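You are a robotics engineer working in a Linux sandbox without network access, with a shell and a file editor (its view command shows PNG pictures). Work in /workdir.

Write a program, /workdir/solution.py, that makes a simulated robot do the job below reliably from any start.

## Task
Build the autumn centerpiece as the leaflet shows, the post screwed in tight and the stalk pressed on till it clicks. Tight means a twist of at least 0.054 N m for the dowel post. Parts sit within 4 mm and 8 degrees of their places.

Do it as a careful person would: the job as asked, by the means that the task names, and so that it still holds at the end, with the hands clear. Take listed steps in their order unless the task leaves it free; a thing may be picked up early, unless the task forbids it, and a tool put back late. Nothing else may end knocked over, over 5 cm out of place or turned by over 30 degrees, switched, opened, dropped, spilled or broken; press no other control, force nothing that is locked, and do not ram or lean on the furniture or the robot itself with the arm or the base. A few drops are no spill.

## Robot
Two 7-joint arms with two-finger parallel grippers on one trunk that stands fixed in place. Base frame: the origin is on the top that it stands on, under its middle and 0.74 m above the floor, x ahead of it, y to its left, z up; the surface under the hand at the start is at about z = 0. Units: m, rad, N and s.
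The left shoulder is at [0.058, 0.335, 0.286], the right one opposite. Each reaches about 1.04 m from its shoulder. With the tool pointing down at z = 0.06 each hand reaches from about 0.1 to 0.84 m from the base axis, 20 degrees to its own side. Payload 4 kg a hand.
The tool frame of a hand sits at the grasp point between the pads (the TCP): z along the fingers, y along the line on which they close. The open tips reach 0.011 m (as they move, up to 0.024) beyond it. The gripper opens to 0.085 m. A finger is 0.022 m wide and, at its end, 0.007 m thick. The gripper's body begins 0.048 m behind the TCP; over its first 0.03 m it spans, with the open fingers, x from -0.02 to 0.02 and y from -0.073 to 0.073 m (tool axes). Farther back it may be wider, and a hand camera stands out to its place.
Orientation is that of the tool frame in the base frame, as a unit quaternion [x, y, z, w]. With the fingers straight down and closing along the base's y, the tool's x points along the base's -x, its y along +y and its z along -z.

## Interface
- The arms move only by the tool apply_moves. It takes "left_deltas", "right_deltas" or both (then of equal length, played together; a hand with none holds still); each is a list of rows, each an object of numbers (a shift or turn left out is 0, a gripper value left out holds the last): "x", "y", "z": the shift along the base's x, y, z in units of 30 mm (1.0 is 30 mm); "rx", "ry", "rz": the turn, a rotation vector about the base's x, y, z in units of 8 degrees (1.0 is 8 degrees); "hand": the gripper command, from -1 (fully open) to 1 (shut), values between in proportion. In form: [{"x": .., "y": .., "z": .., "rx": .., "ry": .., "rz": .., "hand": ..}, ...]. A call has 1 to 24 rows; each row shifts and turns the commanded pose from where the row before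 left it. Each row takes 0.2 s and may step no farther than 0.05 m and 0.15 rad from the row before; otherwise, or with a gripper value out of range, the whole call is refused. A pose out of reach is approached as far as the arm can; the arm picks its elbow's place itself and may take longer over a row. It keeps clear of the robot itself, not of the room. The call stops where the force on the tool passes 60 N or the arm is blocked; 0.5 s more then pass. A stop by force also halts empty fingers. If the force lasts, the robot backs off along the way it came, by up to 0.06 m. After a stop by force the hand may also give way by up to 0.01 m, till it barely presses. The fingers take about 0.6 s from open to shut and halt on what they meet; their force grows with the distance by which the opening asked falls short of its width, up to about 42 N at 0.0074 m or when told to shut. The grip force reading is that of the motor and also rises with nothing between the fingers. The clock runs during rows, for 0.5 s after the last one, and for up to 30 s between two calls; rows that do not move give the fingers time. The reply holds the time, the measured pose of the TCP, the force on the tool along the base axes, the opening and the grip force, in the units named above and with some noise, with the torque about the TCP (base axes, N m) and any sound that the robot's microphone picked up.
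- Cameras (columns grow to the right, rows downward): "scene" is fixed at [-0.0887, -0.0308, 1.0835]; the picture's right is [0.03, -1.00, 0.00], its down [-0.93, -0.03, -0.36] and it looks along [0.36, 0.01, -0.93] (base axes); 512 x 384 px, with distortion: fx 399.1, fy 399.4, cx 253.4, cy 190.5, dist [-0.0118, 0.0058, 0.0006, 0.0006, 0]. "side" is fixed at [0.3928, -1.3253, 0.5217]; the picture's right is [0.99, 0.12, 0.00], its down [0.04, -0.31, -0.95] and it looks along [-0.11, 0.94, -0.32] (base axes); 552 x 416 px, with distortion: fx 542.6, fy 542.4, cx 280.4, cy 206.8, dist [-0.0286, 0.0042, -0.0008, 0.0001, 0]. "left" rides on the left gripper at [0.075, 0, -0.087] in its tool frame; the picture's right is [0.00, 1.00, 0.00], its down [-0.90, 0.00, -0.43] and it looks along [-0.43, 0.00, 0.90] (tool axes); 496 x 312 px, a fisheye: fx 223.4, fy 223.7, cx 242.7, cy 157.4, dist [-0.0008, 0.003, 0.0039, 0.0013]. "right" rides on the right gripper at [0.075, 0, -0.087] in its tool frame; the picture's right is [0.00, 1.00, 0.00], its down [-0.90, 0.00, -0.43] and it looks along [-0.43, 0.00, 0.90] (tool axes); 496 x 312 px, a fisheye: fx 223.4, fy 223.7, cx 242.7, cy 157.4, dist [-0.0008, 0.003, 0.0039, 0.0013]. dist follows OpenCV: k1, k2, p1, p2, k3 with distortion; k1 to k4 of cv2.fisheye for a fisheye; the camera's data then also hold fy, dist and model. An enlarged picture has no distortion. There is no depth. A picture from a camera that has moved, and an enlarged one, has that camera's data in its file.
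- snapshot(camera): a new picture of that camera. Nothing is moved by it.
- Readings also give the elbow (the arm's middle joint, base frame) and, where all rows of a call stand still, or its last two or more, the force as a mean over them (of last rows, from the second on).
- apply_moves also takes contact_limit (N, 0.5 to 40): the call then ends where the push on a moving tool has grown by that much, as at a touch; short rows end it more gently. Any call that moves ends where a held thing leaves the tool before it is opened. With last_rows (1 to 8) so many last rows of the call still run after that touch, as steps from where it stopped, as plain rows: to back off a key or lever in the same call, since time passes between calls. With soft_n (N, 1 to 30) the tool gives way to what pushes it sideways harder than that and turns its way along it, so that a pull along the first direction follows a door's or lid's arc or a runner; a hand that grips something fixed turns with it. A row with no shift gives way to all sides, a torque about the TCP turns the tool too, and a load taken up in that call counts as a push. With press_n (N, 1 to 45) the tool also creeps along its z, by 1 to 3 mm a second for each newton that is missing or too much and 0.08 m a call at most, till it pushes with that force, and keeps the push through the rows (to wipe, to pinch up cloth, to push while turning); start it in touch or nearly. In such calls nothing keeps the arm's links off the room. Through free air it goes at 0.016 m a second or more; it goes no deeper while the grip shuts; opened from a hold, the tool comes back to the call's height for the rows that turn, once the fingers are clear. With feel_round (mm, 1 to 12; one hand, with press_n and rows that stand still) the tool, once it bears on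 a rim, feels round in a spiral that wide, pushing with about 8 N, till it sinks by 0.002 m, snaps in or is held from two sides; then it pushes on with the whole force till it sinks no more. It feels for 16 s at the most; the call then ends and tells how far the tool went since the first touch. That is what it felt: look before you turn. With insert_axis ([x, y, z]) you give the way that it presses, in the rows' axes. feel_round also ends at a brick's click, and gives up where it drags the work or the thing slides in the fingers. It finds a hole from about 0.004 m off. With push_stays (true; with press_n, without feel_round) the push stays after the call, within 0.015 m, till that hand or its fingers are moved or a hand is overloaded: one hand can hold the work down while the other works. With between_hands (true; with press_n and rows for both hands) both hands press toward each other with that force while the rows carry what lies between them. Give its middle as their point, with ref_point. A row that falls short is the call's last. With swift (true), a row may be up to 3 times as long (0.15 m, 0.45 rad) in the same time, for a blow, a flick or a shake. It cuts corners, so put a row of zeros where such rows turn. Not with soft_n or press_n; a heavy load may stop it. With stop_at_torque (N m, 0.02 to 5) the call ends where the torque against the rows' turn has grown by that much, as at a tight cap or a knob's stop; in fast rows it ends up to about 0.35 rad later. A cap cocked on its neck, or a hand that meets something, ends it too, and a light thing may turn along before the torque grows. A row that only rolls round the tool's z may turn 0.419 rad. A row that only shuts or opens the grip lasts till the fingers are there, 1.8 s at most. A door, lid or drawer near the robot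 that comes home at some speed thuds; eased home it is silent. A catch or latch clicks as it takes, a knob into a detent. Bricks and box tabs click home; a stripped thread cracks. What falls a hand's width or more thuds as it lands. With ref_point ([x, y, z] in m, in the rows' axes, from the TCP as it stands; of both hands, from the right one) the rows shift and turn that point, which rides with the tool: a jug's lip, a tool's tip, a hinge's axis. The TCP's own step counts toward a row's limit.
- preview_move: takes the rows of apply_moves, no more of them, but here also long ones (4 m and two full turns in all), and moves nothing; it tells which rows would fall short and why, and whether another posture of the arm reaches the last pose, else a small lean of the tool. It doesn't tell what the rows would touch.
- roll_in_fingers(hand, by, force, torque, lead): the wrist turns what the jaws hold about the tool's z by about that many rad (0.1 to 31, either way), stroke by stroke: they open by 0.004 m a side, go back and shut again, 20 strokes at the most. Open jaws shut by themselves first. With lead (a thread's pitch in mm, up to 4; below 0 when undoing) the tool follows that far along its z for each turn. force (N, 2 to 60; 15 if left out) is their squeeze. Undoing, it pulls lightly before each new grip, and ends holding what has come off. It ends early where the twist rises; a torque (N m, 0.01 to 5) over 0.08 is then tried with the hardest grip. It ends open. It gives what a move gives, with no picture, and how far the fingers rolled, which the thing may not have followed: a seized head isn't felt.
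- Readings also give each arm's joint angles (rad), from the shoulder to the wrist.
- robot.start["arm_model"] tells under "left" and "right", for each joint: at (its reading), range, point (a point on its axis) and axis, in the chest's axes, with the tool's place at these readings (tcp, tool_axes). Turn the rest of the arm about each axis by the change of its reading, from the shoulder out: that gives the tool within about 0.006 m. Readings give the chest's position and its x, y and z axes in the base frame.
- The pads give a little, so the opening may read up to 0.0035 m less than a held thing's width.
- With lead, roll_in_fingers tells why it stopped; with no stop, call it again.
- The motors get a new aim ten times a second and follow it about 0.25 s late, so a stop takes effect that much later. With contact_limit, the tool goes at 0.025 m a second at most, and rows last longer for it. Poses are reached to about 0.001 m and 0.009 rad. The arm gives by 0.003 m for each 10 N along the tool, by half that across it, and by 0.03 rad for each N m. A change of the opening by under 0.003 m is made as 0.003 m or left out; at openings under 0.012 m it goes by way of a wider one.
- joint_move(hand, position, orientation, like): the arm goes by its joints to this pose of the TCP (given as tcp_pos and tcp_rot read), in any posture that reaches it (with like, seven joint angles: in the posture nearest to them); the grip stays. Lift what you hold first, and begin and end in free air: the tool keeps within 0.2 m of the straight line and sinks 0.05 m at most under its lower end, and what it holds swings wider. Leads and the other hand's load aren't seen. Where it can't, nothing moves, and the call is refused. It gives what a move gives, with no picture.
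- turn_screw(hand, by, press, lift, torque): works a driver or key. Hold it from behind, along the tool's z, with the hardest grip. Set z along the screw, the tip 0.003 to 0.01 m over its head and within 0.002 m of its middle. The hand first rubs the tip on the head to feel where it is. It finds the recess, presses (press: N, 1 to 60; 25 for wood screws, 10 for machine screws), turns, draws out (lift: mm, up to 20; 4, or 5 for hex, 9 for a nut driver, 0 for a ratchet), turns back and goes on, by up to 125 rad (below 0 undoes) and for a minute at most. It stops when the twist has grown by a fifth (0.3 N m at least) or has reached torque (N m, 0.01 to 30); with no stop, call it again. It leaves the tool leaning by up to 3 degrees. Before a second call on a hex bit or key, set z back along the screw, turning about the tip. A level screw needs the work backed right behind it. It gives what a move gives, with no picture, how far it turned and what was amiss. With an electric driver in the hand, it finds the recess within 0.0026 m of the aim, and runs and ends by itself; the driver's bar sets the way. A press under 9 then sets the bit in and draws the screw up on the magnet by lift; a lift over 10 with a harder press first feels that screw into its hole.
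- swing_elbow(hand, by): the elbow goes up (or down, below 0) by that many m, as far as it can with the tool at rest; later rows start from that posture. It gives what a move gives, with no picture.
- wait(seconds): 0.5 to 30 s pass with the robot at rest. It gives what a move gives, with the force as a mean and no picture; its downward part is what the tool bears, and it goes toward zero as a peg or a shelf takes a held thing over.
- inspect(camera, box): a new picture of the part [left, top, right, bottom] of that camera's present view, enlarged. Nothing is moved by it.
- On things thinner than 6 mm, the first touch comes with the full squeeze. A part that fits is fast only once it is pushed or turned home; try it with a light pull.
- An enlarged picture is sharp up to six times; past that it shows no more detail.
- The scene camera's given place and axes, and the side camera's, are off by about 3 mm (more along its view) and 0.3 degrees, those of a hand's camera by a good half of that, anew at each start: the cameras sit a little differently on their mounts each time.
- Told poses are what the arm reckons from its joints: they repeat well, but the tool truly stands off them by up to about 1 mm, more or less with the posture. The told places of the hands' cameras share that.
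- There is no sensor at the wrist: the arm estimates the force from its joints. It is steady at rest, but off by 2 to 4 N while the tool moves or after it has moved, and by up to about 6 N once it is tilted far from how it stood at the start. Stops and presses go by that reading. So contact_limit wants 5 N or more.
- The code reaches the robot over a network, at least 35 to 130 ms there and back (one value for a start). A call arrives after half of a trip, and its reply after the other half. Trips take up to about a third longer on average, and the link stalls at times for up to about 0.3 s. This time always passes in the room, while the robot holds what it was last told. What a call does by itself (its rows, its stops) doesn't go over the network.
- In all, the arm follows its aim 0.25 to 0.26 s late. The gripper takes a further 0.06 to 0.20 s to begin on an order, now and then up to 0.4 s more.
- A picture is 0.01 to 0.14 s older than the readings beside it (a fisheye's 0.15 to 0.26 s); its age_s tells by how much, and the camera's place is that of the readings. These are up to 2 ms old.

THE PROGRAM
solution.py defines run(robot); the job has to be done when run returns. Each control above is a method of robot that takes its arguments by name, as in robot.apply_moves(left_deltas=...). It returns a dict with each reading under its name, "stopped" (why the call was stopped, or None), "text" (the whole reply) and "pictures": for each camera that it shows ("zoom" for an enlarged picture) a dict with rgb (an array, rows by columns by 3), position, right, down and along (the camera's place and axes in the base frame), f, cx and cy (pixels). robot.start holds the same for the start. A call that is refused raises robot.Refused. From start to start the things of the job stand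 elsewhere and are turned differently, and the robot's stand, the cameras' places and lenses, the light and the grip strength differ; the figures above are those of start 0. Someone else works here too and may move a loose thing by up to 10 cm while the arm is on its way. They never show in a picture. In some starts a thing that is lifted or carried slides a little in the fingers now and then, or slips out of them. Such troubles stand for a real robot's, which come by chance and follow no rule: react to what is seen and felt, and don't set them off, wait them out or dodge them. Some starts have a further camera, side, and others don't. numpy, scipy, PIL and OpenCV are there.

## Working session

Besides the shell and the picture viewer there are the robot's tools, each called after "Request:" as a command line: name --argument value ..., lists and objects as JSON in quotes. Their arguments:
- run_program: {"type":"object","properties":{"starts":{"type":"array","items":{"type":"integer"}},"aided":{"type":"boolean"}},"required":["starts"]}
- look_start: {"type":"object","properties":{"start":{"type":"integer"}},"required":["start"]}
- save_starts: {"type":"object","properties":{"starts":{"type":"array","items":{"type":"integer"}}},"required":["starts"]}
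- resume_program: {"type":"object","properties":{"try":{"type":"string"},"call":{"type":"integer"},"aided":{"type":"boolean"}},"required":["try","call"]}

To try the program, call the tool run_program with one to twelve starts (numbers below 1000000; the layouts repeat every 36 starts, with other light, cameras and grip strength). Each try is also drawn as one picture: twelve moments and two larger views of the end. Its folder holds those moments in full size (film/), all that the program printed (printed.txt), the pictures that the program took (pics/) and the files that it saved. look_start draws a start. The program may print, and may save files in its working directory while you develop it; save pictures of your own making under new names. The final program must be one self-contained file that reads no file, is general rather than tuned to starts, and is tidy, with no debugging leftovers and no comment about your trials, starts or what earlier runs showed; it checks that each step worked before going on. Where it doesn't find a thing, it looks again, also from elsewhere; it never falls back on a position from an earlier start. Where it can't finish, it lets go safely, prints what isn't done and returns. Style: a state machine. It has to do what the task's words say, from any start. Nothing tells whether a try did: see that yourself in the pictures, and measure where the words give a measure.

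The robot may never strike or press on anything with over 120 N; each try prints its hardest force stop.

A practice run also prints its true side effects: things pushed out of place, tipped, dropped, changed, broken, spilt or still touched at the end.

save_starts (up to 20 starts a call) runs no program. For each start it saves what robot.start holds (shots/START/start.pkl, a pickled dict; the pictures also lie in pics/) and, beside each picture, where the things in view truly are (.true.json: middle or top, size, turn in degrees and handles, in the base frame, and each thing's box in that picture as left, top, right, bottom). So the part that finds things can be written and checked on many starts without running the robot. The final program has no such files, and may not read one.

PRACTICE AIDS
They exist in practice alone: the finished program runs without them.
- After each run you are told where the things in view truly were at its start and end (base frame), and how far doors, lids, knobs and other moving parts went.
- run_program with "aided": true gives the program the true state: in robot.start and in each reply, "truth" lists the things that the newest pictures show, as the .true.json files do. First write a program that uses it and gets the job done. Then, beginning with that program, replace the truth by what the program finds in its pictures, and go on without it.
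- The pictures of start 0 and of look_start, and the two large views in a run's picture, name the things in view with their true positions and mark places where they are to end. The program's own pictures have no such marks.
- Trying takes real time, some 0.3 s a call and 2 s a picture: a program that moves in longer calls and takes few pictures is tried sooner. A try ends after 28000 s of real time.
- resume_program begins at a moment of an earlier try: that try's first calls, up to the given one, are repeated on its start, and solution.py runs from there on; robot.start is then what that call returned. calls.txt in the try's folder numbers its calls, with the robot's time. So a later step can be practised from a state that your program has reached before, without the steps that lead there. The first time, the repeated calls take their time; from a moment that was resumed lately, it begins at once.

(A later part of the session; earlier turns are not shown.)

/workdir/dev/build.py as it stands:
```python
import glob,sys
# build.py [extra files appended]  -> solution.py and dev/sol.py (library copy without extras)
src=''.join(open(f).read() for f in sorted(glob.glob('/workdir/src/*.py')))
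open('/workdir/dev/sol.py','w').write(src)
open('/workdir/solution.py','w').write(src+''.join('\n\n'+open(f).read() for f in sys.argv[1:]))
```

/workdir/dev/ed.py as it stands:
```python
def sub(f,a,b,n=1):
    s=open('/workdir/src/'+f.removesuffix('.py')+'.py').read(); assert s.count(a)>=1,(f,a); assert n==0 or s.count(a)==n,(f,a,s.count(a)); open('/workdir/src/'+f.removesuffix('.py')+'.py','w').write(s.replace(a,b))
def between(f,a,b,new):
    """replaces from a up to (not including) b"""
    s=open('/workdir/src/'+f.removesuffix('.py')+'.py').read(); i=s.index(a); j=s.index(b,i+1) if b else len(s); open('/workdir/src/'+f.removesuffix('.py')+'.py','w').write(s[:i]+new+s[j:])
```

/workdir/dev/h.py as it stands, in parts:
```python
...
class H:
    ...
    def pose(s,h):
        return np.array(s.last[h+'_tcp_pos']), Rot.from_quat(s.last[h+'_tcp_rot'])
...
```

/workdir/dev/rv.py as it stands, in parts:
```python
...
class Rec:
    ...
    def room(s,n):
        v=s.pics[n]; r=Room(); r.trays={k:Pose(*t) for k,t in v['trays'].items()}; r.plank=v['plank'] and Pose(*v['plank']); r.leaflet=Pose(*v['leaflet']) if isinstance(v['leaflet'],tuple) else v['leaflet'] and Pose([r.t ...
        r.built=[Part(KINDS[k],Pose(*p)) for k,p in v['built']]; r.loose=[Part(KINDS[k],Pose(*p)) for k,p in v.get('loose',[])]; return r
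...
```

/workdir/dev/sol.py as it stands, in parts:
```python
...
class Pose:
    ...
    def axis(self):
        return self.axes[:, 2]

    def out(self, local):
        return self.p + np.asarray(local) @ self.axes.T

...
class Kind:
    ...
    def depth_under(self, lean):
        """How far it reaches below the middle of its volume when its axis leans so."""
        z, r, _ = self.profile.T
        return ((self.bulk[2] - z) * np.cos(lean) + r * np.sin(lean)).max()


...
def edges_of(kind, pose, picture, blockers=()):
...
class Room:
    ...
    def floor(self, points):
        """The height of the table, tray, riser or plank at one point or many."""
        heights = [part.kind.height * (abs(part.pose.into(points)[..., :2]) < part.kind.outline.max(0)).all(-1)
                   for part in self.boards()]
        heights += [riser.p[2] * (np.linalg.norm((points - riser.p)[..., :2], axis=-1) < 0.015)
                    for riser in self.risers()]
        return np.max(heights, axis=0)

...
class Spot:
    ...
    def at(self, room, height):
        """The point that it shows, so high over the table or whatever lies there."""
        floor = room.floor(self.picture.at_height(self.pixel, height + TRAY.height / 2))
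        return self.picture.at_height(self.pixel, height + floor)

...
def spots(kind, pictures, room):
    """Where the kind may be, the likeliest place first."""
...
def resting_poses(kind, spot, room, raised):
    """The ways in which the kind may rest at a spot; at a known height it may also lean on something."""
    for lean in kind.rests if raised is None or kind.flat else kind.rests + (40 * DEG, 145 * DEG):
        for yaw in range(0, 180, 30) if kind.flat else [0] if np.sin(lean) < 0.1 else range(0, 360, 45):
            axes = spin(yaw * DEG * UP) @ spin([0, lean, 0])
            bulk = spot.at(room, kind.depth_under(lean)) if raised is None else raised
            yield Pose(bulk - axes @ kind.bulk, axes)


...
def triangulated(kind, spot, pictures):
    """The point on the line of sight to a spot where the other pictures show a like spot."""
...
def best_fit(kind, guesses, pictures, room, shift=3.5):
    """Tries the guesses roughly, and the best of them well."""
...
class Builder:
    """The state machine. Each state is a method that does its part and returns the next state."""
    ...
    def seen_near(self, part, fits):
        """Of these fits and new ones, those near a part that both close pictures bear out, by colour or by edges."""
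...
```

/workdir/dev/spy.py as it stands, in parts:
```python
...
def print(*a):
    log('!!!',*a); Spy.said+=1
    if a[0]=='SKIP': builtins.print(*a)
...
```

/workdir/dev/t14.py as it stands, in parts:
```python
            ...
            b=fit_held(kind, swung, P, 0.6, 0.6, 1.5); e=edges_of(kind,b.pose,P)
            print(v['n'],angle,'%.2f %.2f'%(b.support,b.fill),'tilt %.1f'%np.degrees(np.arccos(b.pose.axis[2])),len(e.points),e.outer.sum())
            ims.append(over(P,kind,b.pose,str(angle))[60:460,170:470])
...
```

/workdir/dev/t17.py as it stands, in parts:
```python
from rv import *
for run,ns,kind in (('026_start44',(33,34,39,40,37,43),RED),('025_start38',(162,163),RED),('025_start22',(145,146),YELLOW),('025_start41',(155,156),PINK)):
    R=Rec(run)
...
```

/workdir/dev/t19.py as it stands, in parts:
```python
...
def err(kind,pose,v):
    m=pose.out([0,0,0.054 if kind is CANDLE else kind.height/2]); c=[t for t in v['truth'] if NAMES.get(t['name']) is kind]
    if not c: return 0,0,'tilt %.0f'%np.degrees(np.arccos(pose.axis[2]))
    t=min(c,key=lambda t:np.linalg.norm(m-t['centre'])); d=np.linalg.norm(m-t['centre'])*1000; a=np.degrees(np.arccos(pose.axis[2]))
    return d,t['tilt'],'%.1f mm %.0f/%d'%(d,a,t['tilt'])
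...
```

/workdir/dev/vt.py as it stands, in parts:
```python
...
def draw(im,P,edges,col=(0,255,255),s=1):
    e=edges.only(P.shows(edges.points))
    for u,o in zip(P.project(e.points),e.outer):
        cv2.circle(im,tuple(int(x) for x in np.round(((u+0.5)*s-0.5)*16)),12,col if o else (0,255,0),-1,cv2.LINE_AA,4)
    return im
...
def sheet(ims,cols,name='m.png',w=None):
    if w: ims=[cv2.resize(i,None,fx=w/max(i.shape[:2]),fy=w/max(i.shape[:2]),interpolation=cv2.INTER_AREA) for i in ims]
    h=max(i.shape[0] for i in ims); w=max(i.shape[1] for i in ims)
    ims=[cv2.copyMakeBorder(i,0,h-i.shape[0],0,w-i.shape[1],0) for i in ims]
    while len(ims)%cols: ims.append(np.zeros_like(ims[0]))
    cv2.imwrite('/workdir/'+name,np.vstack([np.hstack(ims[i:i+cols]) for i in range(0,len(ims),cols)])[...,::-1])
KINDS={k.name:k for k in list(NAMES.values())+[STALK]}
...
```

```bash
cd /workdir; sed -n 330,620p src/g_job.py
```

```text
        """Presses the stalk on till it clicks."""
        arm = self.arm
        for force in (22, 30, 38):
            if not arm.clicks:
                self.push(arm.aim.raised(self.step.foot - 0.012 - arm.held().pose.p[2]), 0.002, force)
        if not arm.clicks:
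            raise Trouble('the stalk does not click')
        return self.release

    def release(self):
        """The post and the stalk were checked by their twist and click; the others get a look."""
        self.let_go(Part(self.step.kind, self.seat))
        return self.done if self.step.kind in (POST, STALK) else self.check

    def check(self):
        """Looks whether the part sits where it should; in doubt, twice more and for any pose that fits better."""
        room, kind = self.room, self.step.kind
        part = self.part = Part(kind, self.seat)
        room.loose.append(part)
        found = self.see_seated(part, [self.arm.look(part.middle, kind.size + 0.015)], 1)
        if found.support < SEEN or not sits(found, part):
            self.views = self.look_twice(part)
            found = self.see_seated(part, self.views, 1)
            rivals = self.seen_near(part, [self.see_seated(part, self.views, 4)])
            found = max([found] + [rival for rival in rivals if rival.support > found.support + 0.1], key=likelihood)
        if not sits(found, part):
            raise Trouble(f'the {kind.name} does not sit')
        room.loose.remove(part)
        return self.done

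    def done(self):
        self.room.built.append(Part(self.step.kind, self.seat))
        self.todo.pop(0)
        self.trouble, self.troubles, self.last_seen = None, 0, None
        return self.review if self.doubted else self.choose

    def review(self):
        """Takes up a finished step again, to check it."""
        self.todo.insert(0, self.doubted.pop())
        seated = Part(self.step.kind, self.seat)
        self.room.built = [part for part in self.room.built if not overlap(part, seated, 0.001)]
        return self.check

    def set_down(self):
        """Stands or lays the part on its stopover."""
        self.choose_place()
        self.push(self.place.pose.raised(-0.006 if self.place.drop == 0 else 0.0), 0.004, TOUCH)
        return self.leave

    def leave(self):
        """Lets go of the part where it rests, to take it anew."""
        self.part = self.arm.held()
        self.let_go(self.part)
        self.room.loose.append(self.part)
        self.troubles += 1
        return self.choose if self.troubles <= TRIES else self.finish

    def recover(self):
        """Gets the hand clear after a trouble, and takes up the step again or gives up."""
        arm, room = self.arm, self.room
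        arm.call('wait', seconds=1.0)
        lost = arm.load is not None and not self.holds_it()
        if lost:
            self.last_seen, arm.load = arm.held().middle, None
        arm.slide(arm.clear_of(room, arm.pose), 0.015)
        if room.plank is None:
            return self.survey if self.troubles <= TRIES else None
        for hand in (arm, arm.other):
            if hand.tangled():
                hand.unwind(room.parking(hand).raised(0.09))
        if self.troubles > TRIES:
            self.stopover = arm.load and self.resting_place()
            return self.finish if arm.load is None else self.carry
        if lost and self.stopover is None and np.linalg.norm((self.last_seen - self.seat.p)[:2]) < 0.01:
            if self.step.kind not in (POST, STALK):
                return self.check
            room.loose.append(Part(self.step.kind, self.seat.raised(0.003)))
        if arm.load is None:
            return self.choose
        if self.troubles >= self.regrip_at and self.stopover is None:
            self.stopover = self.resting_place()
        return self.resurvey if isinstance(self.trouble, PlankMoved) else self.carry

    def finish(self):
        for arm in (self.arm, self.arm.other):
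            self.park(arm)

    def abandon(self):
        """The last resort: lowers what the hand holds till it rests, lets go and draws back."""
        arm = self.arm
        if arm.load is not None:
            arm.slide(arm.aim.raised(-arm.held().middle[2]), 0.005, contact_limit=TOUCH)
            arm.set_fingers(min(arm.width + 0.012, OPEN))
            arm.slide(arm.aim.raised(0.1))

    # ------------------------------------------------------------ what the states share

    def missing(self):
        """The kinds still to be built that are neither known to lie somewhere nor in the hand."""
        kinds = [step.kind for step in self.todo]
        for part in self.room.loose + [self.arm.load] * (self.arm.load is not None):
            if part.kind in kinds:
                kinds.remove(part.kind)
        return kinds

    def doubt_neighbours(self, part):
        """What is built right beside a part may be pulled along with it."""
        tops = {step.hole: step for step in STEPS if step not in self.todo and step.hole not in ('post', self.step.hole)}
        for step in tops.values():
            reach = step.kind.size + part.kind.size + 0.02
            if step not in self.doubted and overlap(part, Part(step.kind, step.seat(self.room)), reach):
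                self.doubted.append(step)

    def keep_track(self, picture):
        """Forgets loose parts that are gone from where the picture shows their places, and looks for missing ones."""
        room = self.room
        for part in list(room.loose):
            if room.in_view(part, picture) > 0.9 and fill_of(part, [picture]) < 0.15:
                if fit_resting(part.kind, part.pose, freedom((2, 2, 2)), [picture], room).support < 0.8:
                    room.loose.remove(part)
        take_stock(self.missing(), [picture], room)

    def seen_near(self, part, fits):
        """Of these fits and new ones, those near a part that both close pictures bear out, by colour or by edges."""
        kind, kept = part.kind, []
        for found in fits + sightings(kind, self.views, self.room, 2, stereo=True):
            seen = Part(kind, found.pose)
            fill = min(fill_of(seen, [view]) for view in self.views)
            borne_out = found.weakest + 0.6 * fill > SEEN - 0.05 and (fill > 0.3 or found.weakest > 0.85)
            if borne_out and found.score > SEEN and overlap(seen, part, 0.04):
                kept.append(found)
        return kept

    def look_down(self, arm, y):
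        axes = tool_axes(arm.sign * 90 * DEG, -9 * DEG)
        x = 0.31 - 0.03 * (self.troubles % 3)
        arm.travel(Pose([x, y, 0.47] - axes @ arm.mount.p, axes), self.room)
        return arm.look_wide()

    def look_twice(self, part):
        """Two close pictures of a part from a stride apart."""
        point, views = part.pose.out(part.kind.bulk), []
        leans = np.array([30, 15, 42, 0]) * DEG
        viewpoint = (self.viewpoint(point, 0.18 + part.kind.size, leans, STRIDE, part)
                     or self.viewpoint(point, 0.28 + part.kind.size, leans, STRIDE, part))
        if viewpoint is None:
            raise Trouble(f'there is no place from which to look at the {part.kind.name}')
        for side in (1, -1):
            self.arm.travel(viewpoint.shifted(side * STRIDE * viewpoint.axes[:, 1]), self.room, OPEN)
            views.append(self.arm.look(point, part.kind.size + 0.018))
        return views

    def park(self, arm):
        if np.linalg.norm(arm.pose.p - self.room.parking(arm).p) > 0.01:
            arm.travel(self.room.parking(arm), self.room)

    def use(self, arm):
        if arm is not self.arm:
            self.park(self.arm)
            self.arm = arm

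    def viewpoint(self, point, distance, leans, stride=0.0, subject=None):
        """A pose from which to look at a point, for the arm on that side if it can."""
        on_left = point[1] > np.mean([tray.p[1] for tray in self.room.trays.values()])
        for arm in (self.left, self.right) if on_left else (self.right, self.left):
            for pose in viewpoints(arm, self.room, point, distance, leans, stride, subject):
                self.use(arm)
                first, second = (pose.shifted(side * stride * pose.axes[:, 1]) for side in (1, -1))
                if arm.reaches(self.room, first, second):
                    return pose
        return None

    def adopt(self, arm, ways, limit):
        """Takes the best plan within a cost that the arm can follow; after troubles it varies its choice."""
        ways = sorted((way for way in ways if way.cost < limit),
                      key=lambda way: way.cost + max(self.troubles - 1, 0) * self.random.random())
        for way in ways[:3] + ways[3::4][:8]:
            self.use(arm)
            if arm.reaches(self.room, way.pick.pose) and arm.reaches(self.room, way.pick.pose, way.place.pose):
                self.pick, self.place = way.pick, way.place
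                return True
        return False

    def places_for(self, seat):
        """The ways to hold the hand at a seat, for the way that the part now lies in it."""
        grip = replace(self.pick.grip, pose=self.arm.load.pose.inverse())
        return place_options(self.arm, self.room, self.arm.load.kind, grip, seat, gap=-0.0015)

    def choose_place(self):
        arm, former = self.arm, self.place.pose
        options = self.places_for(self.seat)
        options.sort(key=lambda option: option.cost + 3 * np.linalg.norm(rotvec(option.pose.axes @ former.axes.T)))
        for option in options[:3] + options[3::5][:6]:
            if arm.reaches(self.room, option.pose):
                self.place = option
                return
        self.stopover = self.resting_place()
        raise Trouble(f'the {arm.load.kind.name} cannot be brought to its place in this grip')

    def resting_place(self):
        poses = [pose for pose in stopovers(self.arm, self.room, self.arm.held(), anyhow=True) if self.places_for(pose)]
        if not poses:
            raise Trouble(f'there is no place to set the {self.arm.load.kind.name} down')
        return poses[0] if self.stopover is None else poses[self.random.integers(len(poses))]

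    def mouth(self):
        return np.r_[self.seat.p[:2], self.step.mouth]

    def depth(self):
        """How far the held part has entered."""
        return self.step.mouth - self.arm.held().pose.p[2]

    def entry(self):
        """The tool's pose at which the held part stands upright with its foot at the mouth."""
        load = self.arm.load.pose
        axes = leaning(self.place.pose.axes @ load.axis).T @ self.place.pose.axes
        return Pose(self.mouth() - axes @ load.p, axes)

    def at_seat(self, part):
        off = self.seat.into(part.pose.p)
        return np.hypot(*off[:2]) < 0.004 and off[2] < 0.009 and part.pose.axis[2] > np.cos(8 * DEG)

    def holds_it(self):
        return abs(self.arm.width - self.pick.grip.width) < 0.0065

    def push(self, target, step, force):
        """Moves the held part toward a target. Returns whether it met that force on the way."""
        reply = self.arm.slide(target, step, contact_limit=force)
        if not self.holds_it() or 'left the tool' in (reply['stopped'] or ''):
            raise Trouble(f'the {self.arm.load.kind.name} has slipped')
        return bool(reply['stopped'])

    def see_load(self, standing=False, anew=False):
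        """Looks how the part lies in the fingers; it may be known to stand on its hole's rim. Returns the picture."""
        arm, kind = self.arm, self.arm.load.kind
        view = arm.look(arm.held().middle, kind.size + 0.02)
        guess = view.tool @ arm.load.pose
        if standing:
            best = fit_held(kind, guess.raised(self.step.mouth + self.rim_offset - guess.p[2]), view, 0.8, 0.3, 4)
        else:
            best = find_held(kind, guess, view, anew)
        if best.support > 0.5:
            arm.load.pose = view.tool.inverse() @ best.pose
        elif not standing:
            raise Trouble(f'the {kind.name} is not seen in the fingers')
        return view

    def see_guide(self, doubt):
        """Finds what the part is to enter in the close pictures, and moves the plank's pose along with it."""
        room, kind, mouth = self.room, self.step.guide, self.mouth()
        guides = [part for part in room.built + room.boards() if part.kind is kind]
        guide = min(guides, key=lambda part: np.linalg.norm(part.middle - mouth))
        motions = freedom((doubt, doubt, 0.8), (0, 0, 0.25 * doubt * kind.flat))
        views = self.views[:2] + self.views[2:][-1:]
        found = fit_part(kind, guide.pose, motions, views, mouth, self.blockers(guide), 1.5)
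        hidden = found.pose is guide.pose
        if found.support < 0.5 and not hidden:
            raise PlankMoved(f'the {kind.name} is not where it was')
        self.rim_offset = found.pose.p[2] - guide.pose.p[2]
        room.move_plank(found.pose @ guide.pose.inverse() @ room.plank)

    def blockers(self, subject):
        return [part for part in self.room.built + [Part(PLANK, self.room.plank)] if part.kind is not subject.kind]

    def see_seated(self, part, views, doubt):
        motions = doubt * freedom((1.2, 1.2, 2), (1.5, 1.5, 2 * part.kind.flat))
        return fit_part(part.kind, part.pose, motions, views, blockers=self.blockers(part))

    def let_go(self, part):
        """Opens and lifts the fingers straight off the part."""
        arm = self.arm
        arm.set_fingers(max(self.place.opening, min(arm.width + 0.008, OPEN)))
        arm.load = None
        lowest = arm.pose.out(hand_balls(OPEN)[:, :3])[:, 2].min()
        top = max([prism[-1] for prism in part_prisms(part)] + [self.step.mouth * (self.stopover is None)])
        arm.go(arm.aim.raised(max(top + 0.015 - lowest, 0.03)), 0.015)


def sits(found, part):
    """Whether a fit shows a part on its seat, upright and, if it is a leaf, lengthwise."""
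    off = found.pose.out(part.kind.bulk) - part.pose.out(part.kind.bulk)
    lengthwise = abs(found.pose.axes[:, 0] @ part.pose.axes[:, 0]) if part.kind.flat else 1
    return (found.score > SEEN and np.linalg.norm(off[:2]) < 0.005 and abs(off[2]) < 0.004
            and min(found.pose.axis[2], lengthwise) > np.cos(7 * DEG))


def run(robot):
    Builder(robot).run()
```

```bash
cd /workdir; cat src/c_vision.py
```

```text
# ---------------------------------------------------------------- pictures

def behind_fingers(eye, points, opening):
    """Whether the gripper is in the line of sight to these points. All in the tool frame."""
    y, z = opening / 2, fingertip(opening)
    way = np.where(abs(points - eye) < 1e-9, 1e-9, points - eye)
    boxes = [((-0.02, -0.075, -0.2), (0.02, 0.075, z - 0.062))]
    for side in (1, -1):
        boxes += [((-0.0115, side * (y + 0.0004), z - 0.04), (0.0115, side * (y + 0.013), z + 0.0005)),
                  ((-0.02, side * (y + 0.003), z - 0.065), (0.02, side * (y + 0.03), z - 0.036))]
    hidden = np.zeros(way.shape[:-1], bool)
    for corner, opposite in boxes:
        first, second = (corner - eye) / way, (opposite - eye) / way
        enter, leave = np.minimum(first, second).max(-1), np.maximum(first, second).min(-1)
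        hidden |= (enter < leave) & (enter < 1) & (leave > 0)
    return hidden


class Picture:
    """An enlarged, undistorted picture of a hand's camera."""

    def __init__(self, data, camera, tool, opening, focus, load=None, cast=0.0):
        self.camera, self.tool, self.opening, self.focus, self.load = camera, tool, opening, focus, load
        self.f, self.centre = data['f'], np.array([data['cx'], data['cy']])
        self.size = np.array(data['rgb'].shape[1::-1])
        red, green, blue = cv2.split(np.log(cv2.GaussianBlur(data['rgb'].astype(np.float32), (0, 0), 0.8) + 8))
        self.tones = np.dstack([2.2 * (red - green), 1.5 * (blue - green), green])
        self.cast, self.shares = cast, None

    def recast(self, cast):
        self.cast, self.shares = cast, None

    def project(self, points):
        local = self.camera.into(points)
        return self.f * local[..., :2] / np.maximum(local[..., 2:], 0.01) + self.centre

    def rays(self, pixels):
        flat = (np.asarray(pixels) - self.centre) / self.f
        return unit(np.concatenate([flat, np.ones_like(flat[..., :1])], -1) @ self.camera.axes.T)

    def at_height(self, pixels, z):
        rays = self.rays(pixels)
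        return self.camera.p + rays * (z - self.camera.p[2]) / np.minimum(rays[..., 2:], -0.02)

    def scale(self, points):
        """Pixels to the metre there."""
        return self.f / np.maximum(self.camera.into(points)[..., 2], 0.01)

    def shows(self, points, border=0):
        pixels = self.project(points)
        within = ((pixels > border) & (pixels < self.size - 1 - border)).all(-1)
        return within & ~behind_fingers(self.tool.into(self.camera.p), self.tool.into(points), self.opening)

    def looks(self):
        """At half size: warmth, tint, lightness and roughness, less the camera's cast."""
        redness, blueness, green = cv2.split(self.tones / np.float32([2.2, 1.5, 1]))
        light = green + redness / 2
        zoom = 1000 / self.scale(self.focus)
        coarse = cv2.resize(cv2.GaussianBlur(light, (0, 0), 0.4 / zoom), None, fx=zoom, fy=zoom)
        rough = cv2.GaussianBlur(np.sqrt(np.maximum(cv2.cornerMinEigenVal(coarse, 7), 0)), (0, 0), 1.0)
        maps = 0.55 * redness - 0.83 * blueness, 0.83 * redness + 0.55 * blueness, light, np.log(rough + 0.01)
        return np.dstack([cv2.resize(one, self.size // 2, interpolation=cv2.INTER_AREA) for one in maps]) - self.cast

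    def colour(self, names):
        """For each pixel, the chance that it has one of these colours."""
        if self.shares is None:
            self.shares = colour_shares(self.looks().astype(np.float32))
            self.shares['glare'] = cv2.resize(np.clip((self.tones[..., 2] - 5.53) / 0.03, 0, 1), self.size // 2)
        return cv2.resize(np.minimum(sum(self.shares[name] for name in names), 1), self.size)


def sample(image, pixels):
    pixels = np.asarray(pixels, np.float32)
    return cv2.remap(image, pixels[..., 0], pixels[..., 1], cv2.INTER_LINEAR, borderMode=cv2.BORDER_REPLICATE)


def colour_at(points, colours, pictures):
    """The chance that the points have one of the colours; not a number where no picture shows them."""
    points = points.reshape(-1, *points.shape[-2:])
    seen = np.array([picture.shows(points) for picture in pictures])
    values = np.array([sample(picture.colour(colours), picture.project(points)) for picture in pictures])
    return (values * seen).sum(0) / np.where(seen.any(0), seen.sum(0), np.nan)


# ---------------------------------------------------------------- the edges that a thing should show

DARKER, GREENER = np.array([0, 0, -2.0]), np.array([-1.8, -2.2, 0])


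@dataclass
class Edges:
    points: np.ndarray
    along: np.ndarray       # direction of the edge
    outward: np.ndarray     # away from the thing's own colour
    slack: np.ndarray       # how far the real edge may stray
    outer: np.ndarray       # whether it borders on the background
    hint: np.ndarray        # how the tones inside it differ from those outside, where that is known

    def only(self, keep):
        return Edges(*(values[keep] for values in vars(self).values()))


def make_edges(points, along, outward, slack, outer, hint=0.0):
    along, outward, hint = (np.broadcast_to(vector, points.shape) for vector in (along, outward, hint))
    return Edges(points, along, outward, np.broadcast_to(slack, len(points)), np.broadcast_to(outer, len(points)), hint)


def joined(pieces):
    return Edges(*(np.concatenate(values) for values in zip(*(vars(piece).values() for piece in pieces))))


def circle(centre, radius, spacing, slack, outer, hint=0.0):
    out = heading(np.linspace(0, 2 * np.pi, max(10, int(2 * np.pi * radius / spacing)), endpoint=False))
    return make_edges(centre + radius * out, np.cross(UP, out), out, slack, outer, hint)


def rim_edges(kind, eye, spacing):
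    """The rims of the holes in the face that is turned to the eye."""
    pieces = []
    for x, y, z, radius in kind.rims:
        face, sign = (kind.height, 1) if z > kind.height / 2 else (0.0, -1)
        if sign * (eye[2] - face) > 0.15 * np.linalg.norm(eye - [x, y, face]):
            dark = radius < 0.007 < kind.height
            rim = circle([x, y, z], radius, min(spacing, 0.0012), 0.0002, False, DARKER * dark)
            crossing = rim.points + (eye - rim.points) * ((face - z) / (eye[2] - z))
            pieces.append(rim.only(np.linalg.norm(crossing[:, :2] - [x, y], axis=1) < radius + abs(face - z) + 1e-6))
    return pieces


def flat_edges(kind, eye, spacing):
    corners = np.vstack([kind.outline, kind.outline[:1]])
    run = np.r_[0, np.cumsum(np.linalg.norm(np.diff(corners, axis=0), axis=1))]
    stops = np.arange(spacing / 2, run[-1], spacing)

    def walk(by):
        return np.stack([np.interp(by % run[-1], run, corners[:, i]) for i in (0, 1)] + [0 * by], -1)
    foot, along = walk(stops), unit(walk(stops + 0.001) - walk(stops - 0.001))
    outward = np.cross(along, UP)
    side_seen = ((eye - foot) * outward).sum(1) > 0
    near, far = (foot + kind.height * UP, foot) if eye[2] > kind.height / 2 else (foot, foot + kind.height * UP)
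    return [make_edges(near, along, outward, kind.profile[0, 2], ~side_seen),
            make_edges(far, along, outward, kind.profile[0, 2], True).only(side_seen)]


def turned_edges(kind, eye, spacing):
    """Where the surface of a turned part bends away from the eye, as far as the part doesn't hide it."""
    z, r, slack = kind.profile.T
    dz, dr = np.diff(np.r_[0, z, z[-1]]), np.diff(np.r_[0, r, 0])
    faces = unit(np.c_[dz, -dr])                        # their normals: away from the axis, along it
    reach, azimuth = max(np.hypot(eye[0], eye[1]), 1e-6), np.arctan2(eye[1], eye[0])
    pieces = []
    for i in range(len(z)):
        step = min(spacing, kind.peg / 20) if z[i] <= kind.peg > 0 else spacing
        if faces[i, 0] * faces[i + 1, 1] > faces[i, 1] * faces[i + 1, 0]:
            ring = circle([0, 0, z[i]], r[i], step, slack[i], True)
            normals = [ring.outward * face[0] + UP * face[1] for face in faces[i:i + 2]]
            seen = [((eye - ring.points) * normal).sum(1) > 0 for normal in normals]
            sight = unit(eye - ring.points)
            normal = normals[0] + normals[1]
            ring.outward = normal - sight * (normal * sight).sum(1, keepdims=True)
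            ring.outer = seen[0] != seen[1]
            crease = faces[i] @ faces[i + 1] < 0.8 and r[i] > 0.0035 and slack[i] < 0.0003
            pieces.append(ring.only(ring.outer | (seen[0] & crease)))
        if i and faces[i, 0] > 0.05:
            cosine = (r[i] - faces[i, 1] / faces[i, 0] * (eye[2] - z[i])) / reach
            count = int(round(np.hypot(dz[i], dr[i]) * reach / np.linalg.norm(eye - z[i] * UP) / step))
            share = ((np.arange(count) + 0.5) / max(count, 1))[:, None]
            for side in (1, -1) if abs(cosine) < 1 else ():
                out = heading(np.array(azimuth + side * np.arccos(cosine)))
                flank = dr[i] * out + dz[i] * UP
                pieces.append(make_edges(r[i - 1] * out + z[i - 1] * UP + share * flank, unit(flank),
                                         faces[i, 0] * out + faces[i, 1] * UP, max(slack[i - 1], slack[i]), True))
    edges = joined(pieces)
    steps = np.geomspace(0.0008, 2 * kind.size, 28)
    line = edges.points[:, None] + np.r_[steps, -steps][:, None] * unit(eye - edges.points)[:, None]
    inside = np.hypot(line[..., 0], line[..., 1]) < kind.radius_at(line[..., 2]) - 0.0002
    on_peg = (edges.points[:, 2] <= kind.peg) & (kind.peg > 0)
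    edges.outer = edges.outer & ~inside[:, len(steps):].any(1)
    edges.hint = np.outer(edges.outer & on_peg, GREENER * (kind in DAHLIAS))
    edges.outer &= ~on_peg
    edges = edges.only(~inside[:, :len(steps)].any(1) & (edges.outer | (edges.slack < 0.0005)))
    stem_end = edges.only(edges.hint.any(1) & (edges.points[:, 2] < 0.001))     # it tells most about the lean
    return [edges] + 4 * [stem_end]


def edges_of(kind, pose, picture, blockers=()):
    eye = pose.into(picture.camera.p)
    spacing = max(3 / picture.scale(pose.p), min(kind.size, 0.05) / 22)
    edges = joined((flat_edges if kind.flat else turned_edges)(kind, eye, spacing) + rim_edges(kind, eye, spacing))
    edges.points, edges.along, edges.outward = pose.out(edges.points), *([edges.along, edges.outward] @ pose.axes.T)
    edges = edges.only(picture.shows(edges.points, 3))
    for blocker in [*blockers, picture.load] if picture.load and picture.load.kind is not kind else blockers:
        edges = edges.only(~blocker.covers(picture.camera.p, edges.points))
    return edges


# ---------------------------------------------------------------- fitting poses to pictures

CHANCE_REWARD = 0.35    # what a line earns on a busy picture by luck


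def freedom(shift=(0, 0, 0), turn=(0, 0, 0), axes=np.eye(3)):
    """The motions that a fit may make: columns of (shift, turn) along the given axes, as large as they are likely."""
    sizes = np.r_[np.multiply(shift, MM), np.multiply(turn, DEG)]
    return (np.kron(np.eye(2), axes) * sizes)[:, sizes > 0]


def moved(pose, pivot, motion):
    turn = spin(motion[3:])
    return Pose(pivot + motion[:3] + turn @ (pose.p - pivot), turn @ pose.axes)


class Probes:
    """Short lines across the expected edges, with what the picture shows along each of them."""

    def __init__(self, picture, edges, colours, pivot, motions, doubt):
        pixels = picture.project(edges.points)

        def flow(shift):
            return (picture.project(edges.points + 1e-4 * shift) - pixels) / 1e-4
        along = unit(flow(edges.along))
        across = along[:, ::-1] * [1, -1]
        across *= np.where((flow(edges.outward) * across).sum(1) < 0, -1, 1)[:, None]
        self.scale, self.outer, self.count = picture.scale(edges.points), edges.outer, len(pixels)
        self.slack = np.hypot(edges.slack * self.scale, 0.8)
        gains = [(flow(motion[:3] + np.cross(motion[3:], edges.points - pivot)) * across).sum(1)
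                 for motion in motions.T]
        self.gains = np.stack(gains + [0.6 * edges.slack * self.scale * edges.outer], -1)   # the last: its size
        if self.count == 0:
            return
        self.half = int(min(90, (3 * np.linalg.norm(self.gains @ doubt, axis=1) + 3 * self.slack).max() + 8))
        lines = pixels[:, None] + np.arange(-self.half, self.half + 1)[:, None] * across[:, None]
        tones = sum(sample(picture.tones, lines + side * along[:, None]) for side in (-1.5, 0, 1.5)) / 3
        step = np.linalg.norm(ndimage.correlate1d(tones, [-0.5, -0.5, 0, 0.5, 0.5], axis=1, mode='nearest'), axis=2)
        crest = (step / (ndimage.maximum_filter1d(step, 7, axis=1) + 1e-6)) ** 8
        crest /= np.maximum(ndimage.uniform_filter1d(crest, 5, axis=1) * 5, 1)
        self.edge = crest * step ** 2 / (step ** 2 + 0.1 ** 2)
        self.contrast = np.tanh(self.fall((tones * edges.hint[:, None]).sum(2)))
        if colours:
            self.contrast += self.fall(sample(picture.colour(colours), lines)) * edges.outer[:, None]
        foreseen = edges.outer & bool(colours) | edges.hint.any(1)
        self.edge *= np.where(foreseen[:, None], 0.75 + 0.25 * self.contrast, 1)

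    def fall(self, values):
        """By how much the values along each line are higher just inside than just outside."""
        span = int(max(3, 0.0025 * np.median(self.scale)))
        total = np.pad(np.cumsum(values, 1), ((0, 0), (span, span)), mode='edge')
        fall = (2 * total[:, span:-span] - total[:, :-2 * span] - total[:, 2 * span:]) / span
        fall[:, :span] = fall[:, -span:] = 0
        return fall

    def table(self, blur):
        """The reward for each line at each offset, for edges that may be off by this many pixels."""
        width = np.hypot(self.slack, blur)[:, None]
        length = self.edge.shape[1]
        spread = np.exp(-2 * (np.pi * width * np.fft.rfftfreq(length + 40)) ** 2)
        near = np.fft.irfft(np.fft.rfft(self.edge, length + 40) * spread, length + 40)[:, :length] * width * 2.5
        return np.tanh(1.3 * near) + 0.6 * np.maximum(self.contrast, -0.3)

    def rewards(self, table, trials):
        """(trial, line): the reward after each trial motion."""
        offsets = np.clip(trials @ self.gains.T + self.half, 0, 2 * self.half - 1e-3)
        first = offsets.astype(int)
        share, first = offsets - first, first + np.arange(self.count) * table.shape[1]
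        return table.take(first) * (1 - share) + table.take(first + 1) * share


@dataclass
class Fit:
    pose: Pose
    support: float      # how well the pictures show the expected edges, about 0 to 1
    weakest: float      # the same for the picture that shows them worst
    fill: float = 0.0   # the share of it that has the expected colour

    @property
    def score(self):
        return self.support + 0.6 * self.fill


def fit(edges_for, colours, pose, pivot, motions, pictures, effort=1.0):
    """The pose near the given one whose edges the pictures show best, by a narrowing random search."""
    random = np.random.default_rng(0)
    count, trials = motions.shape[1] + 1, int(400 * effort)
    state, doubt = np.zeros(count), np.eye(count)
    for narrowest in (0.25, 0.06, 0.0) if effort >= 1 else (0.2, 0.0):
        now, base = moved(pose, pivot, motions @ state[:-1]), np.r_[state[:-1], 0]
        probes = [Probes(picture, edges_for(now, picture), colours, pivot + motions[:3] @ state[:-1], motions, doubt)
                  for picture in pictures]
        probes = [probe for probe in probes if probe.count >= 8]
        if not probes:
            return Fit(pose, 0.0, 0.0)
        for round_number in range(5):
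            tried = state + random.standard_normal((trials, count)) @ doubt.T
            tried[0] = state
            worth = -0.5 * (tried ** 2).sum(1)
            for probe in probes:
                table = probe.table(0.35 * np.linalg.norm(probe.gains @ doubt, axis=1))
                worth += probe.rewards(table, tried - base).sum(1) * min(0.5, 70 / probe.count)
            best = tried[np.argsort(-worth)[:trials // 12]]
            if narrowest == 0 and round_number == 4:
                best = best[:8]
            state = best[:len(best) // 2].mean(0)
            scatter = (best - state).T @ (best - state) / len(best)
            doubt = np.linalg.cholesky(0.8 * scatter + 0.2 * doubt @ doubt.T * 0.5 + 1e-8 * np.eye(count))
        doubt = np.linalg.cholesky(doubt @ doubt.T + narrowest ** 2 * np.eye(count))
    gains = np.array([(probe.rewards(probe.table(0.0), (state - base)[None]) - CHANCE_REWARD).sum() for probe in probes])
    lines = np.array([max(probe.outer.sum(), 0.6 * probe.count) for probe in probes])
    return Fit(moved(pose, pivot, motions @ state[:-1]), CHANCE_REWARD + gains.sum() / lines.sum(),
               CHANCE_REWARD + (gains / lines).min())


def fit_part(kind, pose, motions, pictures, pivot=None, blockers=(), effort=1.0):
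    pivot = pose.out(kind.bulk) if pivot is None else pivot
    found = fit(lambda now, picture: edges_of(kind, now, picture, blockers), kind.colours, pose, pivot, motions,
                pictures, effort)
    found.fill = fill_of(Part(kind, found.pose), pictures)
    return found


def fill_of(part, pictures):
    """The share of a part's body that has its colour in the pictures."""
    if not part.kind.colours:
        return 0.5
    chances = colour_at(part.pose.out(part.kind.body), part.kind.colours, pictures)
    return float(np.nansum(chances) / max(np.isfinite(chances).sum(), chances.size / 2))
```

```bash
cd /workdir; cat dev/rv.py; cat dev/spy.py; cat dev/drop.py
```

```text
# viewer for rec.pkl
import sys,os; sys.path.insert(0,'/workdir/dev')
from vt import *
KINDS['plank']=PLANK
import glob
def rundir(r):
    return r if os.path.isdir(r) else sorted(glob.glob(f'/workdir/runs/{r}*'))[-1]
def records(r):
    out=[]
    with open(rundir(r)+'/rec.pkl','rb') as f:
        while True:
            try: out.append(pickle.load(f))
            except Exception: break
    return out
class Rec:
    def __init__(s,r):
        R=records(r); s.pics={v['n']:v for v in R if v['type']=='pic'}; s.fits=[v for v in R if v['type']=='fit']; s.cache={}
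    def __getitem__(s,n):
        if n not in s.cache:
            v=s.pics[n]; d=dict(v['pic']); d['rgb']=cv2.imdecode(v['png'],1)
            P=Picture(d,Pose(*v['camera']),Pose(*v['tool']),v['width'],v['focus'],v['load'] and Part(KINDS[v['load'][0]],Pose(*v['load'][1])),v.get('cast',0.0))
            P.raw=d['rgb']; P.v=v; P.n=n; s.cache[n]=P
        return s.cache[n]
    def room(s,n):
        v=s.pics[n]; r=Room(); r.trays={k:Pose(*t) for k,t in v['trays'].items()}; r.plank=v['plank'] and Pose(*v['plank']); r.leaflet=Pose(*v['leaflet']) if isinstance(v['leaflet'],tuple) else v['leaflet'] and Pose([r.trays['left'].p[0]+0.165,v['leaflet'],0])
        r.built=[Part(KINDS[k],Pose(*p)) for k,p in v['built']]; r.loose=[Part(KINDS[k],Pose(*p)) for k,p in v.get('loose',[])]; return r
    def shown(s,n,marks=True):
        P=s[n]; im=P.raw.copy()
        if marks:
            for f in s.fits:
                if n in f['pics'] and (marks=='all' or n==f['pics'][-1] or len(f['pics'])<=2): draw(im,P,edges_of(KINDS[f['kind']],Pose(*f['pose']),P))
        cv2.putText(im,'%d %s %s'%(n,P.v['state'],P.v['step']),(3,22),0,0.7,(255,255,0),2); return im
if __name__=='__main__':
    R=Rec(sys.argv[1]); ns=[]
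    for a in sys.argv[2].split(','): ns+=list(range(int(a.split('-')[0]),int(a.split('-')[-1])+1))
    cols=int(sys.argv[3]) if len(sys.argv)>3 else min(len(ns),4)
    sheet([R.shown(n,len(sys.argv)<5) for n in ns],cols,w=min(640,1600//cols))
# practice-only recording: pictures, truth, fits, calls
import pickle,time,traceback,builtins
NAMES={'dowel post':POST,'large wooden leaf':LARGE_LEAF,'small wooden leaf':SMALL_LEAF,'orange wooden pumpkin':ORANGE,'lilac wooden pumpkin':LILAC,'cream wooden pumpkin':CREAM,'pegged pine cone':CONE,'candle holder':HOLDER,'red silk dahlia':RED,'yellow silk dahlia':YELLOW,'pink silk dahlia':PINK,'dinner candle':CANDLE,'centerpiece plank':PLANK}
np.set_printoptions(precision=1,suppress=True,linewidth=220,floatmode='fixed')
class Spy: log=None; clock=0; B=None; state=''; n=0; truth=None; out=None; calls=0; t0=time.time(); depth=0
def log(*a):
    Spy.log=Spy.log or open('log.txt','w'); builtins.print('%5.0f'%Spy.clock,*a,file=Spy.log,flush=True)
def print(*a):
    log('!!!',*a); Spy.said+=1
    if a[0]=='SKIP': builtins.print(*a)
class TimeUp(Exception): pass
Spy.cap=3900
Spy.said=0; Spy.where=[]
def watch(T):
    B=Spy.B; busy=B.todo and Spy.state not in('choose','locate','search','survey','plan') and B.step.kind
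    for t in T:
        kind=NAMES.get(t['name']); same=[w for w in Spy.where if w['name']==t['name']]; twins=2 if kind in(CONE,HOLDER,CANDLE) else 1
        d=[np.linalg.norm(np.subtract(w['centre'],t['centre'])) for w in same]
        if not same or (min(d)>0.03 and len(same)<twins): Spy.where.append(dict(t)); continue
        if kind is busy and (B.arm.load or Spy.state!='grasp'):
            if min(d)>0.003: min(same,key=lambda w:w.get('age',1e9) if twins>1 and 'age' in w and w['step']==B.step.name else 1e6+np.linalg.norm(np.subtract(w['centre'],B.part.middle))).update(t,age=0,step=B.step.name)
            continue
        w=same[int(np.argmin(d))]
        if min(d)>0.006 or abs(w.get('tilt',0)-t.get('tilt',0))>10:
            if not any(p.kind is kind and np.linalg.norm(p.middle-t['centre'])<0.006 for p in B.room.built): log('    ~~ moved',t['name'],np.array(w['centre'])*1000,'->',np.array(t['centre'])*1000,'tilt',w.get('tilt'),t.get('tilt'),'yaw',w.get('yaw'),t.get('yaw'))
            w.update(t)
def keep(rec):
    Spy.out=Spy.out or open('rec.pkl','wb'); pickle.dump(rec,Spy.out); Spy.out.flush()
def pp(p): return (p.p,p.axes)
class Tap:
    def __init__(s,robot): s._r=robot; s.start=robot.start; s.Refused=robot.Refused
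    def __getattr__(s,name):
        def f(**k):
            if time.time()-Spy.t0>Spy.cap: raise TimeUp()
            r=getattr(s._r,name)(**k); Spy.calls+=1; Spy.clock=r.get('clock',Spy.clock) or Spy.clock
            if r.get('truth') is not None and name=='inspect': Spy.truth=r['truth']; watch(Spy.truth)
            if name=='inspect': Spy.raw=r['pictures']['zoom']
            extra=[l for l in r['text'].split('\n') if l.strip() and not l.startswith(('clock','left_','right_','chest','stopped')) and not any(w in l for w in('joints allow','head pan','hardest press')) and name!='swing_elbow'] if name not in('inspect','preview_move') else []
            if name=='preview_move' and 'fall short' in r['text']: log('    preview:',r['text'][:150].replace('\n',' '))
            elif name=='joint_move': log('    joint_move #%d'%Spy.calls,r['stopped'])
            elif r['stopped'] and name not in('preview_move','swing_elbow') or extra:
                a=Spy.B.arm.side; log('   ',name,'#%d'%Spy.calls,(r['stopped'] or '').split(';')[0].replace('the force on the tool changed by as much as was asked','touch')[:110],'|'.join(extra)[:160],'F',np.array(r[a+'_wrist_force']),'z %.1f'%(r[a+'_tcp_pos'][2]*1000))
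            return r
        return f
_picture=Arm.picture
def picture(s,box,focus):
    P=_picture(s,box,focus); P.n=Spy.n; P.truth=Spy.truth; Spy.n+=1; B=Spy.B
    keep(dict(type='pic',n=P.n,state=Spy.state,step=B.step.name if B.todo else '',side=s.side,cast=s.cast,loose=[(p.kind.name,pp(p.pose)) for p in B.room.loose],png=cv2.imencode('.png',Spy.raw['rgb'])[1],pic={k:Spy.raw[k] for k in('f','cx','cy')},camera=pp(P.camera),tool=pp(P.tool),width=P.opening,focus=focus,truth=Spy.truth,load=P.load and (P.load.kind.name,pp(P.load.pose)),built=[(p.kind.name,pp(p.pose)) for p in B.room.built],plank=B.room.plank and pp(B.room.plank),trays={k:pp(t) for k,t in B.room.trays.items()},leaflet=B.room.leaflet and pp(B.room.leaflet)))
    return P
Arm.picture=picture
def vs_truth(kind,pose,T):
    m=pose.out([0,0,0.054 if kind is CANDLE else kind.height/2]); c=[t for t in T or [] if NAMES.get(t['name']) is kind]
    if not c: return 'at %s tilt %.0f'%(m*1000,np.degrees(np.arccos(pose.axis[2])))
    t=min(c,key=lambda t:np.linalg.norm(m-t['centre']))
    return 'err %s tilt %.0f/%d'%((m-t['centre'])*1000,np.degrees(np.arccos(np.clip(pose.axis[2],-1,1))),t['tilt'])
_fit_part=fit_part; FITS=[]
def fit_part(kind,pose,motions,pictures,*a,**k):
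    f=_fit_part(kind,pose,motions,pictures,*a,**k); FITS.append((kind,f,pictures)); return f
def note(tag,kind,pose):
    c=[x for x in FITS if x[0] is kind]; k,f,P=min(c[::-1],key=lambda x:np.linalg.norm(x[1].pose.p-pose.p))
    keep(dict(type='fit',tag=tag,kind=kind.name,pose=pp(f.pose),pics=[p.n for p in P],support=f.support,fill=f.fill,state=Spy.state))
    log('   ',tag,kind.name,'pics',[p.n for p in P],'%.2f(%.2f)+%.2f'%(f.support,f.weakest,f.fill),vs_truth(kind,f.pose,P[-1].truth)); FITS.clear()
def spy(name,after=None,is_state=True):
    old=getattr(Builder,name)
    def f(s,*a,**k):
        if is_state:
            Spy.state=name
            if name=='choose' and s.todo: log('==',s.step.name,'#%d'%Spy.calls,'real %.0f'%(time.time()-Spy.t0))
            elif name=='review': log('== review',s.doubted[-1].name,'#%d'%Spy.calls)
            elif name in('search','resurvey','recover','set_down','leave','press','screw','drag'): log('  ',name,'#%d'%Spy.calls)
        before=s.arm.load and s.arm.load.pose
        try: r=old(s,*a,**k)
        except Trouble:
            if FITS and name in('grasp','see_load','see_guide','locate','check'): note('FAILED',FITS[-1][0],FITS[-1][1].pose)
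            raise
        try: after and after(s,before)
        except Exception as e: log('    (hook failed)',name,repr(e))
        return r
    f.__name__=name; setattr(Builder,name,f)
def after_survey(s,_):
    for p in s.room.loose:
        c=[x for x in FITS if x[1].pose is p.pose][0]; log('    survey',p.kind.name,'%.2f'%c[1].score,vs_truth(p.kind,p.pose,[t for P in c[2] for t in P.truth or []]))
    log('    missing',[k.name for k in s.missing()],'cast',s.left.cast*100,s.right.cast*100); FITS.clear()
def after_load(s,before):
    now=s.arm.load.pose; note('load d%s %.1fdeg'%((now.p-before.p)*1000,np.degrees(np.arccos(min(1,now.axis@before.axis)))),s.arm.load.kind,s.arm.held().pose)
def after_guide(s,_): note('guide',s.step.guide,FITS[-1][1].pose)
def after_plan(s,_):
    g=s.part.pose.inverse()@s.pick.pose; log('    plan',s.arm.side,'stopover' if s.stopover else '','tilt %.0f'%np.degrees(np.arctan2(-g.axes[2,0],-g.axes[2,2])),'price %.1f w %.0f'%(s.pick.grip.price,s.pick.grip.width*1000),'cost %.1f+%.1f open %.0f drop %.0f'%(s.pick.cost,s.place.cost,s.pick.opening*1000,s.place.drop*1000),'#%d'%Spy.calls)
def after_depth(s,_):
    if s.arm.load: log('    %s foot z %.1f'%(Spy.state,s.arm.held().pose.p[2]*1000),'F',s.arm.force,'w %.1f'%(s.arm.width*1000),'#%d'%Spy.calls)
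for n in('review','abandon','drag','calibrate','done','resurvey','choose','search','grasp','carry','screw','press','release','set_down','leave','recover'): spy(n)
spy('survey',after_survey); spy('locate',lambda s,_:note('locate',s.part.kind,s.part.pose)); spy('plan',after_plan)
spy('insert',after_depth); spy('lower',after_depth); spy('check',lambda s,_:note('check',FITS[-1][0],FITS[-1][1].pose))
spy('see_load',after_load,False); spy('see_guide',after_guide,False)
TRIES=6
_finish=Builder.finish
def finish(s):
    if not s.todo or s.todo[0].kind is POST: return _finish(s)
    print('SKIP',s.step.name); s.todo.pop(0); s.troubles=0; s.last_seen=None; return s.choose
Builder.finish=finish
def run(robot):
    Spy.B=Builder(Tap(robot))
    try: Spy.B.run()
    except TimeUp: log('!!! time is up')
    except Exception: log(traceback.format_exc()); raise
    log('END',len(Spy.B.todo),'real %.0f'%(time.time()-Spy.t0))
# practice-only: drops parts in mid-carry
class Drop: chance=0.0; kinds=(); pending=False; rng=None; done=set(); only=None
_travel=Arm.travel
def travel(s,end,room,opening=None):
    B=Spy.B
    if s.load is not None and Spy.state=='carry' and B.step.name not in Drop.done:
        Drop.done.add(B.step.name)
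        Drop.rng=Drop.rng or np.random.default_rng(int(abs(room.plank.p[1])*1e7))
        if Drop.rng.random()<Drop.chance or s.load.kind in Drop.kinds:
            P=s.route(s.aim,end,room); k=max(2,int(Drop.rng.uniform(0.15,1)*len(P)))
            s.play(P[:k-1]); s.play(P[k-1:k+1],0.085); s.set_fingers(0); log('    DROPPED at',s.pose.p*1000)
            raise Trouble('dropped on purpose')
    return _travel(s,end,room,opening)
Arm.travel=travel
_init=Builder.__init__
def init(s,robot):
    _init(s,robot)
    if Drop.only: s.todo=[STEPS[i] for i in Drop.only]
Builder.__init__=init
```

```bash
cd /workdir/dev; cat > t20.py <<'EOF'
from rv import *
from t19e import err
ims=[]
for r,n in (('025_start22',145),('025_start41',155),('026_start44',39)):
    R=Rec(r); f=[f for f in R.fits if f['tag']=='locate' and f['pics'][0]==n][0]; kind=KINDS[f['kind']]
    B=Builder.__new__(Builder); B.views=V=[R[k] for k in f['pics']]; B.room=room=R.room(n)
    part=min((p for p in room.loose if p.kind is kind),key=lambda p:np.linalg.norm(p.pose.out(kind.bulk)-V[0].focus))
    t=[t for t in V[-1].v['truth'] if NAMES.get(t['name']) is kind][0]
    print(r,kind.name,t['centre'],t['tilt'],'floor',room.floor(np.array(t['centre'])))
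    for sp in spots(kind,V,room)[:2]:
        print('  spot',sp.at(room,kind.depth_under(np.pi))*1000,'tri',triangulated(kind,sp,V)*1000)
        for raised in (None,triangulated(kind,sp,V)):
            ps=[p for p in resting_poses(kind,sp,room,raised) if p.axis[2]<-0.99]
            b=best_fit(kind,ps,V,room); print('     ',raised is None,'%.2f %.2f'%(b.score,b.weakest),err(kind,b.pose,V[-1].v)[2],b.pose.out(kind.bulk)*1000)
    fits=B.seen_near(part,[best_fit(kind,[part.pose],V,room)])
    for a in fits: print('  fit','%.2f'%a.score,err(kind,a.pose,V[-1].v)[2],a.pose.out(kind.bulk)*1000)
    for P in V:
        im=P.raw.copy(); draw(im,P,edges_of(kind,max(fits,key=likelihood).pose,P)); ims.append(im)
sheet(ims,6,w=300)
EOF
sed -n 2,6p t19.py > t19e.py; python3 t20.py
```

```text
025_start22 yellow dahlia [0.306, -0.435, 0.04] 180 floor 0.009000000000000001
  spot [ 316.72 -432.92   23.43] tri [ 312.52 -432.5    16.  ]Traceback (most recent call last):
  File "/workdir/dev/t20.py", line 14, in <module>
    b=best_fit(kind,ps,V,room); print('     ',raised is None,'%.2f %.2f'%(b.score,b.weakest),err(kind,b.pose,V[-1].v)[2],b.pose.out(kind.bulk)*1000)
                                                                                             ~~~~~~~~~~~~~~~~~~~~~~~~^^^
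TypeError: 'NoneType' object is not subscriptable
```

```bash
cd /workdir/dev; sed -n 3,7p t19.py > t19e.py; sed -i '1i from rv import *' t19e.py; python3 t20.py
```

```text
025_start22 yellow dahlia [0.306, -0.435, 0.04] 180 floor 0.009000000000000001
  spot [ 316.72 -432.92   23.43] tri [ 312.52 -432.5    16.  ]
      True 1.64 1.41 2.0 mm 179/180 [ 305.99 -433.46   22.04]
      False 1.26 1.12 9.1 mm 180/180 [ 305.28 -433.78   14.48]
  fit 1.19 24.0 mm 79/180 [ 309.84 -431.45   21.94]
  fit 1.37 29.0 mm 53/180 [ 309.86 -431.99   22.27]
025_start41 pink dahlia [0.229, -0.104, 0.062] 180 floor 0.031
  spot [ 236.28 -112.11   45.43] tri [ 231.65 -106.41   33.  ]
      True 1.88 1.52 2.2 mm 179/180 [ 230.16 -104.75   43.47]
      False 1.40 1.12 13.8 mm 180/180 [ 229.17 -104.42   31.68]
  fit 1.54 24.6 mm 73/180 [ 232.61 -106.05   45.45]
  fit 1.43 37.9 mm 25/180 [ 228.99 -103.95   39.77]
026_start44 red dahlia [0.15, -0.12, 0.031] 180 floor 0.0
  spot [ 147.56 -112.14   14.43] tri [ 151.07 -118.7     2.  ]
      True 1.97 1.63 2.3 mm 179/180 [ 150.47 -120.41   12.27]
      False 1.62 1.35 6.8 mm 179/180 [ 150.44 -121.62    7.79]
  fit 1.16 4.4 mm 166/180 [ 150.2  -118.2    15.34]
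  fit 1.32 28.6 mm 76/180 [ 151.13 -119.57   11.  ]
```

```bash
cd /workdir/dev; (python3 t19.py 026,025 a 20 > /tmp/before.txt 2>&1; echo done) ; python3 - <<'EOF'
from ed import *
sub('d2_find',"""            bulk = spot.at(room, kind.depth_under(lean)) if raised is None else raised
""","""            rested = spot.at(room, kind.depth_under(lean))
            bulk = rested if raised is None or 0 < rested[2] - raised[2] < 0.015 else raised
""")
EOF
cd ..; python3 dev/build.py; wc -l /tmp/before.txt
```

```text
done
33 /tmp/before.txt
```

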